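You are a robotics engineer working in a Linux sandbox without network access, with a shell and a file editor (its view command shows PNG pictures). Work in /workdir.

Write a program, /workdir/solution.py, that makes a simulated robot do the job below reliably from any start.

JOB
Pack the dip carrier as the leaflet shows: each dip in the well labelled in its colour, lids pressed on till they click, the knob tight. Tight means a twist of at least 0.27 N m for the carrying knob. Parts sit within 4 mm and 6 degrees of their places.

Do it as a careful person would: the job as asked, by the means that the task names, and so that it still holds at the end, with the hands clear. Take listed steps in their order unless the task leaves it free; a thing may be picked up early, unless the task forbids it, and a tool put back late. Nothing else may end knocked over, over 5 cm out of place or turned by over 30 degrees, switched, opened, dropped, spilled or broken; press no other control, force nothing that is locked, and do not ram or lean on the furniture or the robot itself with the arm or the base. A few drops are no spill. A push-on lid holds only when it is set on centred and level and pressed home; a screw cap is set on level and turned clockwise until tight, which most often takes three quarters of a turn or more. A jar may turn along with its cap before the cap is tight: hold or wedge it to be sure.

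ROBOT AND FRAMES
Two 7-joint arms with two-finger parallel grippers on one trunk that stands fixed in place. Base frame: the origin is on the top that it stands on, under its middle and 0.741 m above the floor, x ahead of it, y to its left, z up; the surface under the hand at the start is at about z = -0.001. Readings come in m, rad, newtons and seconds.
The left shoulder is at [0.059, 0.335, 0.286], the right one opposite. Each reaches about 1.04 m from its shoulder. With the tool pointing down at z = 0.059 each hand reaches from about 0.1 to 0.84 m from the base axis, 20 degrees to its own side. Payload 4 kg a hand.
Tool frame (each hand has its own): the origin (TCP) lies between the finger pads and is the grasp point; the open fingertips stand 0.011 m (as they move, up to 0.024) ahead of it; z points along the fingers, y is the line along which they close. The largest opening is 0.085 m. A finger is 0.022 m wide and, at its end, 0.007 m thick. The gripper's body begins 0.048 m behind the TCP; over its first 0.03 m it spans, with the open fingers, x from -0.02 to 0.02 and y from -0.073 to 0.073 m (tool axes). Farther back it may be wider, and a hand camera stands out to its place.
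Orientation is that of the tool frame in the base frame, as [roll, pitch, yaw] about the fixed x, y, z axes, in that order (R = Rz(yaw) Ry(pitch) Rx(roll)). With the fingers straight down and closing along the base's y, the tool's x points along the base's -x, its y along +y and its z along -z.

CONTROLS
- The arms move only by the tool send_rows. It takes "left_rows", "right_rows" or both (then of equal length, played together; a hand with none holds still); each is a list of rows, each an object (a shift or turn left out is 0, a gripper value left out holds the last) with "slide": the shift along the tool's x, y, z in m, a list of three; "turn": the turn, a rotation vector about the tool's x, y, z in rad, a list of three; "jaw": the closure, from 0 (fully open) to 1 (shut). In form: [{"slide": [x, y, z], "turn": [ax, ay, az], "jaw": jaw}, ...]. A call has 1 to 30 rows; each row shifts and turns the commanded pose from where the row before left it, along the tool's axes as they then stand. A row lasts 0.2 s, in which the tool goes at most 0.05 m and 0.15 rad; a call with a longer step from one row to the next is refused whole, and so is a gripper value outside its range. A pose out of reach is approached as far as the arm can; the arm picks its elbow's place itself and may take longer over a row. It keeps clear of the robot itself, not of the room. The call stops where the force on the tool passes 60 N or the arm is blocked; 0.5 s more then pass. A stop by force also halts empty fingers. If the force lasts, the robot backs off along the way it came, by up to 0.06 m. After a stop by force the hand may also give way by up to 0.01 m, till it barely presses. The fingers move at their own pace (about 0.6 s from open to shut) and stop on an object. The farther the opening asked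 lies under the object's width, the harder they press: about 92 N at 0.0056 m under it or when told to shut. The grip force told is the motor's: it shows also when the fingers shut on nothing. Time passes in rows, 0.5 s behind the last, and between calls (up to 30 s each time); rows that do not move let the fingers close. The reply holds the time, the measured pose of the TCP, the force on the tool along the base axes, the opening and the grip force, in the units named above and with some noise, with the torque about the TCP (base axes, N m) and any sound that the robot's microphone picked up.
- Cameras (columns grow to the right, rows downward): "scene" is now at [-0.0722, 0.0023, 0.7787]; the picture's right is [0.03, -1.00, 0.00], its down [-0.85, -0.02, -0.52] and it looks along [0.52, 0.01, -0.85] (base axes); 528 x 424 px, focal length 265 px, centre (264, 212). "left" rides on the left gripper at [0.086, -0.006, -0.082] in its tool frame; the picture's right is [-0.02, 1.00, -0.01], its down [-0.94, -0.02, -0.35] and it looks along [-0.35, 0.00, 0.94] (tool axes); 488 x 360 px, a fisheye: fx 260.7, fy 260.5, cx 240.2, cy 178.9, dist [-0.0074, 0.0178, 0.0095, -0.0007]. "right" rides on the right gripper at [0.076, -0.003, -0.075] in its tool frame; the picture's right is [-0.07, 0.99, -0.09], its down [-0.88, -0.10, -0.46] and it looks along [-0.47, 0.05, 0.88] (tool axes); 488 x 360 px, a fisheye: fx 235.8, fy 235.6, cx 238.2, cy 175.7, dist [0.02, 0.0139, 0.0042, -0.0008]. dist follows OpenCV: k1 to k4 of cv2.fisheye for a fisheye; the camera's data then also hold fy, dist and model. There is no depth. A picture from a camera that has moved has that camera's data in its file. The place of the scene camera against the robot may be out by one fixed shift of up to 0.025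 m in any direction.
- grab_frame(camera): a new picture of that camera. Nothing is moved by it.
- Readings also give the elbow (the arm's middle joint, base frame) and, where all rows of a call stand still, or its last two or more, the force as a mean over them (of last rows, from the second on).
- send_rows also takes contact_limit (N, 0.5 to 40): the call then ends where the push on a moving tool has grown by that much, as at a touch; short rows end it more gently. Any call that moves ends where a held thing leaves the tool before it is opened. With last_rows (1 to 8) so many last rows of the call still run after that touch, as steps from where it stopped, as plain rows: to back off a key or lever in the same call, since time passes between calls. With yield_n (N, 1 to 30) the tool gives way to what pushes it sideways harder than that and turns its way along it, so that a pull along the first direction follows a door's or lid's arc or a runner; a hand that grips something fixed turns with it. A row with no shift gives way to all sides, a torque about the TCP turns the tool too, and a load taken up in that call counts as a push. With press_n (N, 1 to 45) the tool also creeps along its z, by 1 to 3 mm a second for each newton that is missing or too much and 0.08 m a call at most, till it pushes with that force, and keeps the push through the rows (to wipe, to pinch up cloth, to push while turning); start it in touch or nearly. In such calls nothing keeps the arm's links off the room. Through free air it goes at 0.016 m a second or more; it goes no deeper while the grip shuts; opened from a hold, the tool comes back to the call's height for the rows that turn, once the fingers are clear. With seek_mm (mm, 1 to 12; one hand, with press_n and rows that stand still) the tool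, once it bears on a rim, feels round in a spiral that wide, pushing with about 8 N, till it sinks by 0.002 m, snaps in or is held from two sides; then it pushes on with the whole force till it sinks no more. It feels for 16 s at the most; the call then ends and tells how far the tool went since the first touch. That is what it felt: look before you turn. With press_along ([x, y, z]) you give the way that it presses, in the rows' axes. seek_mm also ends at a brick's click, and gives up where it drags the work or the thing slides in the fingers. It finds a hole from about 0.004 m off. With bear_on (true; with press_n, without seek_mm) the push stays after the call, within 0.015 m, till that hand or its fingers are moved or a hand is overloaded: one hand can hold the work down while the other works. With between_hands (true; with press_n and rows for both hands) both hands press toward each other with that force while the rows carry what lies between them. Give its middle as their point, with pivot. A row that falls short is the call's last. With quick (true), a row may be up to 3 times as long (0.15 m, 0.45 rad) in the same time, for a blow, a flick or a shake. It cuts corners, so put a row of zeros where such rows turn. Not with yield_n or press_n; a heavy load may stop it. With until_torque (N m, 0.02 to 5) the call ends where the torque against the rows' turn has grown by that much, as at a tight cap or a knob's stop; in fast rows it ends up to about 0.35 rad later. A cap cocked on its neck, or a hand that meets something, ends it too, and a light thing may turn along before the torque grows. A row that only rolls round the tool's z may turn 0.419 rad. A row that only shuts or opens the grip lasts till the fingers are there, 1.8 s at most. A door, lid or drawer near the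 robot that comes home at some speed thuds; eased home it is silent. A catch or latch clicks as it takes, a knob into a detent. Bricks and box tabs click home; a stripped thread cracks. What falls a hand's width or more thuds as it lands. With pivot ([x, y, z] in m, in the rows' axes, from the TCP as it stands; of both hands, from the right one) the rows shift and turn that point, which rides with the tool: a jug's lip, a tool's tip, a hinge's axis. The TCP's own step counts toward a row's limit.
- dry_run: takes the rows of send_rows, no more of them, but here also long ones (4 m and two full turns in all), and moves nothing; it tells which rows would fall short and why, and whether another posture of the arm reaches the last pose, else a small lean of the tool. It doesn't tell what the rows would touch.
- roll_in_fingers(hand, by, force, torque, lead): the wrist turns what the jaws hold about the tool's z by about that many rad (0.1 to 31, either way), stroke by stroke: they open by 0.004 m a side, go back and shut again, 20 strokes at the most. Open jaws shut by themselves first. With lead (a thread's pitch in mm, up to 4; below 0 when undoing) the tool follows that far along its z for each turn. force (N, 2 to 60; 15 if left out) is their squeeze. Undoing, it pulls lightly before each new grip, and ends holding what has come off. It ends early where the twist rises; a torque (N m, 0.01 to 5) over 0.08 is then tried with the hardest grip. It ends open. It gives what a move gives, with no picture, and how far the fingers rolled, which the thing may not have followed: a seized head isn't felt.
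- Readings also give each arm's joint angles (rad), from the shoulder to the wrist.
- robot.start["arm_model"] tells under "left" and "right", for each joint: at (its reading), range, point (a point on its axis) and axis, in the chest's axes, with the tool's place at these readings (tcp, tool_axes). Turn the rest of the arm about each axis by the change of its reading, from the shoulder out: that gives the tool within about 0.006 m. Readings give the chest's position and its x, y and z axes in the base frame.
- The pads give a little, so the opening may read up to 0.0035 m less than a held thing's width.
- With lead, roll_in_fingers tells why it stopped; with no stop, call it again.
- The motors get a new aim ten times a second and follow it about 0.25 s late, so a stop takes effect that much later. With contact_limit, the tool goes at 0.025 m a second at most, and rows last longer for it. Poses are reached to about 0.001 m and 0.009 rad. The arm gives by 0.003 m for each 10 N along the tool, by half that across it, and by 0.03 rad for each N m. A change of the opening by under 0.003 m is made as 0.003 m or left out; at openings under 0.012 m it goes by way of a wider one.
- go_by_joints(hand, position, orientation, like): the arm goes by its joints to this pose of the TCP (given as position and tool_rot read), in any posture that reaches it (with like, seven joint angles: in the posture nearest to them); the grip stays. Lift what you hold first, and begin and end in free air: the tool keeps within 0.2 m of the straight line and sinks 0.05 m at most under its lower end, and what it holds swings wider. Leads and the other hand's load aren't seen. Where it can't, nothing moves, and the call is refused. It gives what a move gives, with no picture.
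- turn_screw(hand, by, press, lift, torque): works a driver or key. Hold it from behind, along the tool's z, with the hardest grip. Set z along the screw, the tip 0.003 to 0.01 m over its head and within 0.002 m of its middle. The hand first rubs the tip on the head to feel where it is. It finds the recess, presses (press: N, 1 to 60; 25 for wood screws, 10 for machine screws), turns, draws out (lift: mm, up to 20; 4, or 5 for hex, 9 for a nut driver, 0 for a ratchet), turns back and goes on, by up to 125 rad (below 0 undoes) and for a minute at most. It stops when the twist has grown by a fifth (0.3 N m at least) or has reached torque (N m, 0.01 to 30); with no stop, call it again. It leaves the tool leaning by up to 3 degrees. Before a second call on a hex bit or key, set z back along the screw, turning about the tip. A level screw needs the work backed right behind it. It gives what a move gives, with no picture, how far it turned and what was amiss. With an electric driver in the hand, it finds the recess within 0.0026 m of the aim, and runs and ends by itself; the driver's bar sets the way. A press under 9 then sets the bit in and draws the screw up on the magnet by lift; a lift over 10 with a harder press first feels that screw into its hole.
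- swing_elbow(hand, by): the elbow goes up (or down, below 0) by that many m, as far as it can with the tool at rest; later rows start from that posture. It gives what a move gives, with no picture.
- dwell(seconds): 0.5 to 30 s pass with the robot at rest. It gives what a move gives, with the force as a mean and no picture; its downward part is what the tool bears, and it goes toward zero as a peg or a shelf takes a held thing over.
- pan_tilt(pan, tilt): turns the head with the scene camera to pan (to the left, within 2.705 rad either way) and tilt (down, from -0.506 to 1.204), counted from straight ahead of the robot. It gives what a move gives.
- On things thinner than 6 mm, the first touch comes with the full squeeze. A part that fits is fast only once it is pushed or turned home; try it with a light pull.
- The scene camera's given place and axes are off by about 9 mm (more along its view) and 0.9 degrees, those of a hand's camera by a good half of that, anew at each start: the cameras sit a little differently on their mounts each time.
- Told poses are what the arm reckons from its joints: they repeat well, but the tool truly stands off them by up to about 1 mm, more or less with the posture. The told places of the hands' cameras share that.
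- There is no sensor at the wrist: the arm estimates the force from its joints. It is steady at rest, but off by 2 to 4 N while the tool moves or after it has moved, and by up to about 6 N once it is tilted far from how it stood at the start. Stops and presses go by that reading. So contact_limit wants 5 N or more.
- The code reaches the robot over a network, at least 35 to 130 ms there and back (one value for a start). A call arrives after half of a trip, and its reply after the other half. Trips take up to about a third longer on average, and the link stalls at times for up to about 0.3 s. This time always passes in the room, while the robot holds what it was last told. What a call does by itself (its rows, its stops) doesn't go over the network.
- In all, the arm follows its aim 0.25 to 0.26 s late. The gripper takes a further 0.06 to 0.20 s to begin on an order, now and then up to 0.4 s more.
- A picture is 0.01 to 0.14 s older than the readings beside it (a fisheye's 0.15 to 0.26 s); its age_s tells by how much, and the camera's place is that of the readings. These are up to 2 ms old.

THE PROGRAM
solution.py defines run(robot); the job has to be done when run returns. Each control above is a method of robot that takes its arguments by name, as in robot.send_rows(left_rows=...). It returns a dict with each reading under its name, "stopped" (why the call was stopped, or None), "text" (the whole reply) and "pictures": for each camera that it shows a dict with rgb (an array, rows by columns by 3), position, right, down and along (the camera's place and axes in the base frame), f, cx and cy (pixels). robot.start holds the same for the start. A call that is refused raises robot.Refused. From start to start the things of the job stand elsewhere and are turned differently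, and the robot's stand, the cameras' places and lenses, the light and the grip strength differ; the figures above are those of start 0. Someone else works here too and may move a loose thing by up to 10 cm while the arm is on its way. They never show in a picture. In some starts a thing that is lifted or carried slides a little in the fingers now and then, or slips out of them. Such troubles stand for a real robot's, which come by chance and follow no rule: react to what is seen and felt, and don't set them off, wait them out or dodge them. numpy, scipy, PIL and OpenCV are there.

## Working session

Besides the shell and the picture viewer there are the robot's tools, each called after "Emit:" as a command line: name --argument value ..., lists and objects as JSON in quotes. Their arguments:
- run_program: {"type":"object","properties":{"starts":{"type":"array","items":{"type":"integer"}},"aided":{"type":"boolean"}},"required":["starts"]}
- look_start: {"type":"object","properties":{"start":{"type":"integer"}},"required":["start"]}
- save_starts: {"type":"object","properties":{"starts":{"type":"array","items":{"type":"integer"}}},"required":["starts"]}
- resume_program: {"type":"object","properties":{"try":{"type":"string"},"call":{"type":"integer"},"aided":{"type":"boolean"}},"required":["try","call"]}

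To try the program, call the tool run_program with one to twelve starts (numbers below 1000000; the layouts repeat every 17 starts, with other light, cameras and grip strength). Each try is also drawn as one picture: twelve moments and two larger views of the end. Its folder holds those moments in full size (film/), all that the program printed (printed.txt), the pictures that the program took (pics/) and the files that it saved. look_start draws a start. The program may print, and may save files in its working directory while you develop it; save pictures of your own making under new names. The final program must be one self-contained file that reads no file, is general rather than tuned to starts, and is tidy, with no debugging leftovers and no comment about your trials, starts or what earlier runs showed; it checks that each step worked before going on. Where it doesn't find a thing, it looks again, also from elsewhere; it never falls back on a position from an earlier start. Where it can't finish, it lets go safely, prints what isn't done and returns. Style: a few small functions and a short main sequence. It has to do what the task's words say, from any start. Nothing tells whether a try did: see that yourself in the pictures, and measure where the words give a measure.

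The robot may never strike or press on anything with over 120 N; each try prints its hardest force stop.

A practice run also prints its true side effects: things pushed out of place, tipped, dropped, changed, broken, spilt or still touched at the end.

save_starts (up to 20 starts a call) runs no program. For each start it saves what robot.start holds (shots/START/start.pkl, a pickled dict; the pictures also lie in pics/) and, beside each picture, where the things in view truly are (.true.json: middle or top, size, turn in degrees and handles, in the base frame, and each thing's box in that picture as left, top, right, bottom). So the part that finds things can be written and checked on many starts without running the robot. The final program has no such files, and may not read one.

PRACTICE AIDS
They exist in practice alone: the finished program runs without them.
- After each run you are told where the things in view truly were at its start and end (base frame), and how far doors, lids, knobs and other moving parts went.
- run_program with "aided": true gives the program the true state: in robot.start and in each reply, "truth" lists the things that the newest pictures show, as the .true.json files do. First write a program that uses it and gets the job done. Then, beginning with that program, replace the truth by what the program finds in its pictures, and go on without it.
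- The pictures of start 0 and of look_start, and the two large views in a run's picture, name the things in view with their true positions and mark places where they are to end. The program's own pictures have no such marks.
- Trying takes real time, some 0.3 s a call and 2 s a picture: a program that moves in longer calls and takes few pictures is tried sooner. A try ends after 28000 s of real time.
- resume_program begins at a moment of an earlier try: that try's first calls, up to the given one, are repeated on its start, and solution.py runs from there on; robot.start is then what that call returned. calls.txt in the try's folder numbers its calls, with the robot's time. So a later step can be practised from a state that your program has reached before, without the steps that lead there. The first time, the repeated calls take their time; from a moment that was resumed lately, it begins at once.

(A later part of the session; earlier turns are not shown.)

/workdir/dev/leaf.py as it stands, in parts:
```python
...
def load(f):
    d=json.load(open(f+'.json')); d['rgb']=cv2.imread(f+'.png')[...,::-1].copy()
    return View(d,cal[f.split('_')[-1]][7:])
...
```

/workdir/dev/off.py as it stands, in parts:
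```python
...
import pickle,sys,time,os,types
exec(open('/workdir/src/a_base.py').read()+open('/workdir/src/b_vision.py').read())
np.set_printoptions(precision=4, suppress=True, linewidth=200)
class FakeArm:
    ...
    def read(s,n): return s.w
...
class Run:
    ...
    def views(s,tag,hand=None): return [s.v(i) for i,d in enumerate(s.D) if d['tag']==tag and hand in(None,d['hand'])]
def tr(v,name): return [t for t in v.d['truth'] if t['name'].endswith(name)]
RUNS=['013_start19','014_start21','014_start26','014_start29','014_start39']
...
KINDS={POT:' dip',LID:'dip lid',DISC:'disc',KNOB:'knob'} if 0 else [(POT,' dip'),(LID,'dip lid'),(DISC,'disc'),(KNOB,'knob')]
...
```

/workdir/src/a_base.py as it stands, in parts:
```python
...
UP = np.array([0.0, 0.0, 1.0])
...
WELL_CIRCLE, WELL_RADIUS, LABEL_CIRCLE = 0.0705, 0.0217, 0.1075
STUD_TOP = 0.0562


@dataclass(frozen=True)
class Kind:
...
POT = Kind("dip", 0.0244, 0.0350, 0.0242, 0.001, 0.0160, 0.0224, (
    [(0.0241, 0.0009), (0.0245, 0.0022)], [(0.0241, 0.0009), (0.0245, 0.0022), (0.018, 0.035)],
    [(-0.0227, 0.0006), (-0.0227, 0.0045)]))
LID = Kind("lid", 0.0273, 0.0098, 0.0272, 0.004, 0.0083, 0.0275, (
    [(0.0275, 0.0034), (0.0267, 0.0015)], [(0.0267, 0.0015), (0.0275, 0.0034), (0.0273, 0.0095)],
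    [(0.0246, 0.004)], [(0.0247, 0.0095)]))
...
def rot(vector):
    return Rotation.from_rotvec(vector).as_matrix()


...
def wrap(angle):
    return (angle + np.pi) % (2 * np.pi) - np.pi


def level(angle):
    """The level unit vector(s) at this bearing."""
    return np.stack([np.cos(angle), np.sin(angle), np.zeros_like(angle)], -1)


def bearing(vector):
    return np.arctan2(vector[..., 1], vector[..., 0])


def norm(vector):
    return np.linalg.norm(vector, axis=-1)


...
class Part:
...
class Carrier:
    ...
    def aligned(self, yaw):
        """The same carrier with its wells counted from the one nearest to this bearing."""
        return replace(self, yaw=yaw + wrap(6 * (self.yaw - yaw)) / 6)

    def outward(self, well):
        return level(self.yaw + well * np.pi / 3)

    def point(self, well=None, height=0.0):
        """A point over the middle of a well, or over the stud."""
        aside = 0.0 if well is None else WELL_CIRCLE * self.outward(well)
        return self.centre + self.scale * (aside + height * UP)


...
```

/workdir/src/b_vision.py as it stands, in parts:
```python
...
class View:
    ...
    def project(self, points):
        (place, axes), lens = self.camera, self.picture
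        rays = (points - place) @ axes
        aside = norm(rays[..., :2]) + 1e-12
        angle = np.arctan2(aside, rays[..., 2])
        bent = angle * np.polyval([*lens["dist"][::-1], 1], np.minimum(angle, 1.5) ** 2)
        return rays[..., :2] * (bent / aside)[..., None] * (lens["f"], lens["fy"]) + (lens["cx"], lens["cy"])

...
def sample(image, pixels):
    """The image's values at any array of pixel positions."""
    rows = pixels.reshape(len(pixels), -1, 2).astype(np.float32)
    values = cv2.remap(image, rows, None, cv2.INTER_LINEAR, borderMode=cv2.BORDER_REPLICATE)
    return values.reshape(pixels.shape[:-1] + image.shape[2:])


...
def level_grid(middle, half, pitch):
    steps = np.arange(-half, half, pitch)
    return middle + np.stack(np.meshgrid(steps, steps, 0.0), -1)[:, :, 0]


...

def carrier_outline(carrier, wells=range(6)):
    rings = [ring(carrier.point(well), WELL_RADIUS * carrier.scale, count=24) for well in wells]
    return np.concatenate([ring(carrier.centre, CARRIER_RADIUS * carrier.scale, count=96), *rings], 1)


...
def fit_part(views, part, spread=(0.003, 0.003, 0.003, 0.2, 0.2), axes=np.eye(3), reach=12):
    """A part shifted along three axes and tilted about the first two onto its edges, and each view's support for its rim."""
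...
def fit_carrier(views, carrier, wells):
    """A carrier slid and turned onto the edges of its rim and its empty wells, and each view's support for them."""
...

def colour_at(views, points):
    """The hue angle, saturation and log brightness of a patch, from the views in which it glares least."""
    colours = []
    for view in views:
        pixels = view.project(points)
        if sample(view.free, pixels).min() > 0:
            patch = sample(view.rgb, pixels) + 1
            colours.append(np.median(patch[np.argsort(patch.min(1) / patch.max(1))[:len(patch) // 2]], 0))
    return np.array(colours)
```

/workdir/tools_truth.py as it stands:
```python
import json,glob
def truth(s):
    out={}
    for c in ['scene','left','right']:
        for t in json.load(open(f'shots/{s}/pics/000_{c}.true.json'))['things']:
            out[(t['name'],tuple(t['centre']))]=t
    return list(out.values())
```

View /workdir/pics/m.png

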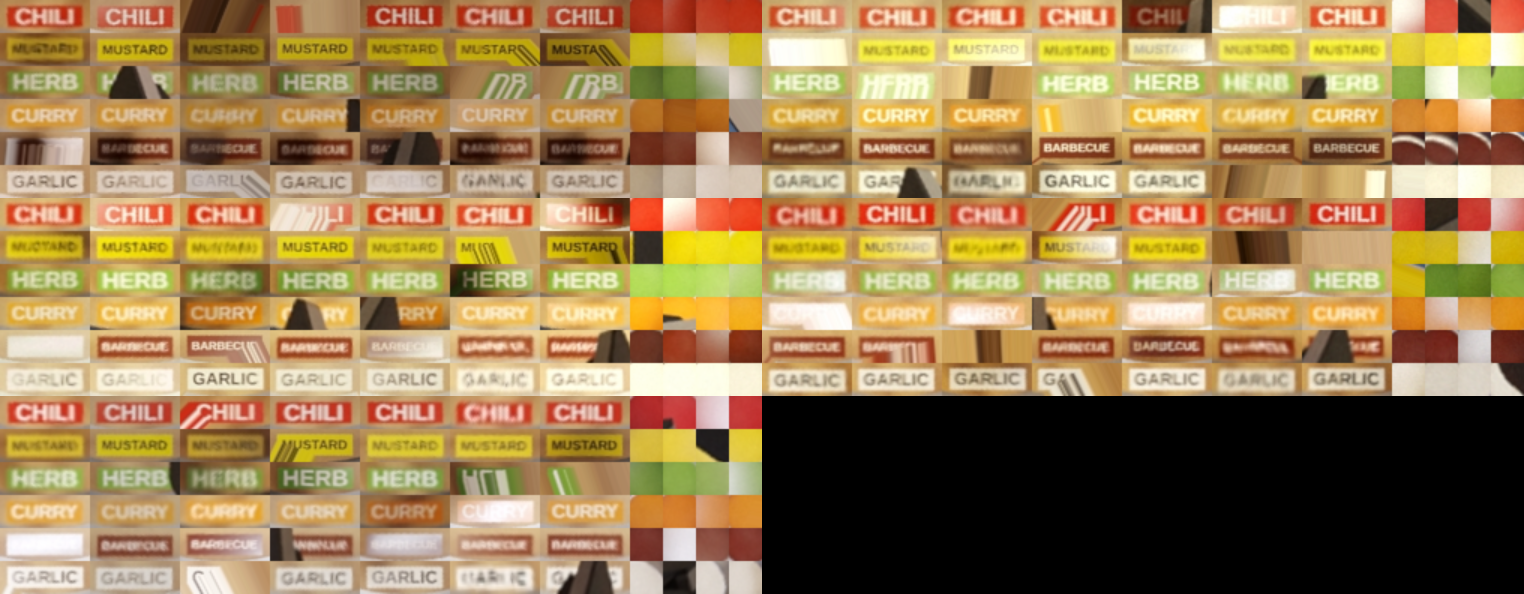

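```bash
cd /workdir && python3 - <<'E'
p=open('/workdir/src/b_vision.py').read()
p=p[:p.index('def colour_at')]+'''def colour_at(views, points):
    """The colour of a patch, from its most vivid pixels: those without glare, shadow or lettering."""
    pixels = [view.project(points) for view in views]
    colours = np.concatenate([sample(view.rgb, each)[sample(view.free, each) == 1] for view, each in zip(views, pixels)])
    if len(colours) < 20:
        return np.full(3, np.nan)
    return np.median(colours[np.argsort(-np.ptp(colours, axis=1))[:len(colours) // 4]], 0)


def label_colours(views, carrier):
    patch = level_grid(np.zeros(3), 1, 0.1) * (0.006, 0.021, 0) + (LABEL_CIRCLE, 0, 0)
    turns = [rot(bearing(carrier.outward(well)) * UP) for well in WELLS]
    return np.array([colour_at(views, carrier.centre + carrier.scale * patch @ turn.T) for turn in turns])


def dip_colour(views, pot):
    return colour_at(views, level_grid(pot.top - 0.0045 * pot.axis, 0.011, 0.001))


def colour_gaps(colours, others):
    """How unlike each of some colours is to each of some others; hue counts more than brightness."""
    def traits(rgb):
        return np.column_stack([rgb / rgb.max(1, keepdims=True), 0.6 * np.log(rgb.max(1))]) * (1.5, 1.5, 0.8, 1)

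    return np.nan_to_num(norm(traits(np.array(colours) + 1)[:, None] - traits(np.array(others) + 1)) ** 2)


def toward_blue_board(views, middle):
    """The level direction across the layout from the green board to the blue one."""
    sides = level(np.radians(np.arange(0, 360, 2)))
    board = level_grid(np.array([BOARD_DISTANCE, 0, 0]), 0.14, 0.01).reshape(-1, 3)
    points = middle + board[:, :1] * sides[:, None] + board[:, 1:2] * np.cross(UP, sides)[:, None]
    blues = greens = seen = 0
    for view in views:
        pixels = view.project(points)
        (red, green, blue), free = np.moveaxis(sample(view.tone, pixels), -1, 0), sample(view.free, pixels)
        blues = blues + free * (blue > red + 0.12) * (blue > green)
        greens = greens + free * (green > red + 0.12) * (green > blue + 0.08)
        seen = seen + free
    blues, greens = ((each / np.maximum(seen, 1)).mean(1) for each in (blues, greens))
    return sides[np.argmax(gaussian_filter1d(blues + np.roll(greens, len(sides) // 2), 3, mode="wrap"))]


'''
p=p.replace("wells=range(6)","wells=WELLS")
open('/workdir/src/b_vision.py','w').write(p)
p=open('/workdir/src/a_base.py').read()
p=p.replace("STUD_TOP = 0.0562\n","STUD_TOP = 0.0562\nWELLS = range(6)\nBOARD_DISTANCE = 0.28  # from the carrier to the middle of either board\n")
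open('/workdir/src/a_base.py','w').write(p)
E
cat > dev/t10.py <<'E'
import sys,itertools; sys.path.insert(0,'/workdir/dev'); sys.path.insert(0,'/workdir')
from off import *
from tools_truth import truth
N='chili mustard herb curry barbecue garlic'.split(); rows=[]
for R in map(Run,RUNS):
    V=R.views('cal','left'); x=R.cal['left'][1]; c=Carrier(x[:3],x[3],x[4]).aligned(np.radians(tr(V[0],'carrier')[0]['yaw']+30)); S=R.views('survey','left')
    L=label_colours(V,c); P=[dip_colour(S,fit_part(S,Part(POT,R.scale,np.array([t for v in S for t in tr(v,n+' dip')][0]['centre'])+0.018*UP))[0]) for n in N]
    G=colour_gaps(P,L); print(R.name,np.diag(G).round(2),(G+9*np.eye(6)).min(1).round(2),np.round(sorted(G[range(6),p].sum() for p in itertools.permutations(range(6)))[:3],2))
    print(L.astype(int).tolist(),'\n',np.array(P).astype(int).tolist())
o=[]
for s in range(51):
    S=pickle.load(open(f'shots/{s}/start.pkl','rb')); T=truth(s)+truth(s%17)+truth(s%17+17)+truth(s%17+34); C=[t for t in T if t['name']=='dip carrier'][0]
    V=[FakeArm(h).view(dict(S['pictures'][h],p=np.array(S[h+'_position']),R=Rotation.from_euler('xyz',S[h+'_tool_rot']).as_matrix())) for h in('left','right')]
    P=np.mean([t['centre'] for t in T if t['name'].endswith(' dip') or 'disc' in t['name']],0);Q=np.mean([t['centre'] for t in T if t['name']=='dip lid' or 'knob' in t['name']],0)
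    o.append(int(np.degrees(wrap(bearing(toward_blue_board(V,np.r_[C['centre'][:2],0.005]))-bearing(P-Q)))))
print(np.reshape(o,(3,17)))
E
python3 dev/t10.py
```

```text
013_start19 [0.01 0.   0.08 0.08 0.01 0.  ] [0.21 0.08 0.21 0.12 0.09 0.05] [0.2  0.4  0.41]
[[172, 58, 34], [192, 170, 18], [140, 146, 88], [194, 144, 63], [111, 53, 29], [186, 167, 149]] 
 [[188, 52, 24], [207, 186, 26], [109, 135, 52], [181, 105, 25], [111, 46, 26], [176, 156, 129]]
014_start21 [0.03 0.01 0.07 0.05 0.01 0.01] [0.13 0.05 0.11 0.05 0.12 0.04] [0.18 0.34 0.37]
[[215, 108, 70], [239, 231, 62], [196, 211, 133], [229, 178, 67], [133, 63, 32], [208, 197, 168]] 
 [[236, 93, 65], [253, 230, 50], [158, 194, 76], [228, 144, 44], [122, 55, 39], [244, 232, 195]]
014_start26 [0.06 0.   0.05 0.07 0.05 0.01] [0.22 0.1  0.15 0.12 0.03 0.1 ] [0.24 0.38 0.38]
[[210, 88, 54], [229, 212, 19], [177, 193, 108], [222, 177, 78], [162, 86, 49], [223, 212, 185]] 
 [[249, 72, 33], [244, 220, 6], [182, 222, 88], [254, 178, 23], [158, 61, 34], [251, 244, 219]]
014_start29 [0.   0.01 0.09 0.08 0.05 0.01] [0.13 0.1  0.19 0.14 0.13 0.06] [0.24 0.39 0.42]
[[209, 65, 38], [232, 208, 20], [186, 201, 127], [234, 178, 89], [144, 66, 33], [204, 189, 161]] 
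 [[206, 56, 46], [209, 178, 7], [136, 168, 61], [222, 141, 24], [116, 40, 29], [225, 215, 196]]
014_start39 [0.02 0.   0.06 0.08 0.08 0.  ] [0.3  0.05 0.14 0.09 0.06 0.07] [0.25 0.39 0.47]
[[192, 71, 53], [211, 189, 49], [161, 171, 114], [219, 168, 93], [149, 91, 69], [212, 201, 188]] 
 [[196, 54, 53], [228, 204, 58], [140, 170, 75], [215, 133, 45], [132, 57, 46], [220, 210, 201]]
[[ 1 -1  4 -1 -1 -1  0  1  0  4 -3 -3  5 -6 -2 -2 -4]
 [ 0 -1  4 -3 -1 -1  0  3 -2  0 -3 -3  3 -6 -2 -2 -2]
 [ 0 -1  4 -1 -1 -1  0  1  0  4 -3 -1  5 -4 -2 -4 -4]]
```

```bash
cd /workdir && python3 - <<'E'
p=open('/workdir/src/b_vision.py').read()
a=p.index('def colour_gaps'); b=p.index('def toward_blue')
p=p[:a]+'''def colour_gaps(colours, others):
    """How unlike each of some colours is to each of some others. Paleness counts only where it is near to white."""
    def traits(rgb):
        hue, saturation, value = cv2.cvtColor(np.float32([rgb]) + 1, cv2.COLOR_RGB2HSV)[0].T
        return 3 * np.minimum(saturation, 0.5)[:, None] * level(1.5 * wrap(np.radians(hue))) + 1.2 * np.log(value)[:, None] * UP

    return np.nan_to_num(norm(traits(colours)[:, None] - traits(others)) ** 2)


'''+p[b:]
open('/workdir/src/b_vision.py','w').write(p)
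E
python3 dev/t10.py | grep start
```

```text
013_start19 [0.01 0.01 0.32 0.07 0.02 0.04] [0.48 0.38 1.23 0.59 0.3  0.54] [0.48 1.22 1.49]
014_start21 [0.07 0.03 0.22 0.11 0.1  0.04] [0.58 0.24 0.73 0.42 0.49 0.61] [0.57 1.48 1.59]
014_start26 [0.05 0.01 0.13 0.03 0.07 0.04] [0.39 0.27 0.8  0.35 0.12 1.16] [0.32 0.7  0.9 ]
014_start29 [0.05 0.03 0.25 0.01 0.24 0.07] [0.49 0.3  1.04 0.47 0.5  0.82] [0.64 1.33 1.38]
014_start39 [0.08 0.01 0.31 0.04 0.14 0.01] [0.5  0.36 1.16 0.51 0.2  0.9 ] [0.59 1.06 1.55]
```

```bash
cd /workdir && cat > dev/t11.py <<'E'
import sys; sys.path.insert(0,'/workdir/dev')
from off import *
rng=np.random.default_rng(0); ims=[]
def rep(n,E): E=np.array(E); print(n,len(E),E.mean(0).round(2),E.std(0).round(2),abs(E).max(0).round(1),E[:,-1].min().round(2))
RS=[Run(n) for n in RUNS if n[-2:]!='21']
for kind,name in KINDS:
    E=[];F=[];G=[];H=[]
    for R in RS:
        for v in R.views('over '+kind.name):
            if R.name[-2:]=='19' and v.i>100: continue
            C=tr(v,'carrier')[0]; x=R.cal[v.arm.side][1]; c=Carrier(np.r_[C['centre'][:2],x[2]],np.radians(C['yaw']+30),R.scale)
            wells=[k for k in WELLS if kind is POT and not any(norm((t['centre']-c.point(k)))<0.01 for t in tr(v,' dip'))]
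            q,s=fit_carrier([v],replace(c,centre=c.centre+rng.normal(size=3)*[.002,.002,0]),wells); E.append(np.r_[(q.centre-c.centre)*1e3,np.degrees(q.yaw-c.yaw),s])
            H.append(fit_carrier([v],replace(c,centre=c.centre+level(rng.uniform(0,7))*0.05),wells)[1])
            if kind is LID:
                t=min(tr(R.v(v.i+2),' dip'),key=lambda t:norm(t['centre']-R.D[v.i+2]['p'])); top=np.r_[t['centre'][:2],x[2]+POT.seat*R.scale]
                q,s=fit_part([v],Part(POT,R.scale,top+rng.normal(size=3)*[.001,.001,0]),(.002,.002,.0001,.003,.003)); F.append(np.r_[(q.top-top)*1e3,s])
        for v in R.views('placed '+kind.name):
            if R.name[-2:]=='19' and v.i>100: continue
            t=min(tr(v,name),key=lambda t:norm(t['centre']-v.d['p'])); top=np.r_[t['centre'][:2],R.cal[v.arm.side][1][2]+kind.seat*R.scale]
            q,s=fit_part([v],Part(kind,R.scale,top),(.001,.001,.002,.1,.1)); G.append(np.r_[(q.top-top)*1e3,np.degrees(np.arccos(q.axis[2])),s])
    rep(kind.name+' carrier',E); print('   wrong',np.max(H)); rep('  placed',G)
    if F: rep('  pot',F)
E
python3 dev/t11.py
```

```text
dip carrier 24 [-0.13 -0.14  0.14 -0.13  0.74] [0.69 0.57 0.16 0.2  0.06] [2.1 1.4 0.4 0.4 0.8] 0.62
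   wrong 0.18598366145306272
  placed 24 [-0.22 -0.05 -0.6   0.93  0.64] [0.6  0.54 0.82 0.54 0.08] [1.3 1.  2.5 2.1 0.7] 0.47
lid carrier 22 [0.04 0.23 0.18 0.   0.69] [0.4  0.5  0.17 0.   0.08] [0.7 0.9 0.6 0.  0.8] 0.56
   wrong 0.18754425892018783
  placed 22 [-0.01  0.42 -0.7   3.17  0.58] [0.44 0.4  0.76 1.24 0.11] [1.1 1.1 2.2 5.6 0.9] 0.4
  pot 22 [-0.35  0.38 -0.    0.63] [0.81 0.51 0.01 0.06] [2.  1.2 0.  0.7] 0.51
keeper disc carrier 3 [ 0.25 -0.04  0.14  0.    0.59] [0.12 0.35 0.03 0.   0.  ] [0.4 0.5 0.2 0.  0.6] 0.58
   wrong 0.2019441116662578
  placed 3 [-0.14 -0.23  0.4   0.45  0.73] [0.19 0.18 0.11 0.09 0.04] [0.4 0.5 0.6 0.6 0.8] 0.69
knob carrier 3 [ 0.23  0.31 -0.05  0.    0.68] [0.26 0.56 0.05 0.   0.02] [0.5 0.7 0.1 0.  0.7] 0.65
   wrong 0.22837733886549433
  placed 3 [ 0.29  0.11 -1.22  0.8   0.65] [0.17 0.27 0.69 0.13 0.02] [0.4 0.4 2.1 0.9 0.7] 0.63
```

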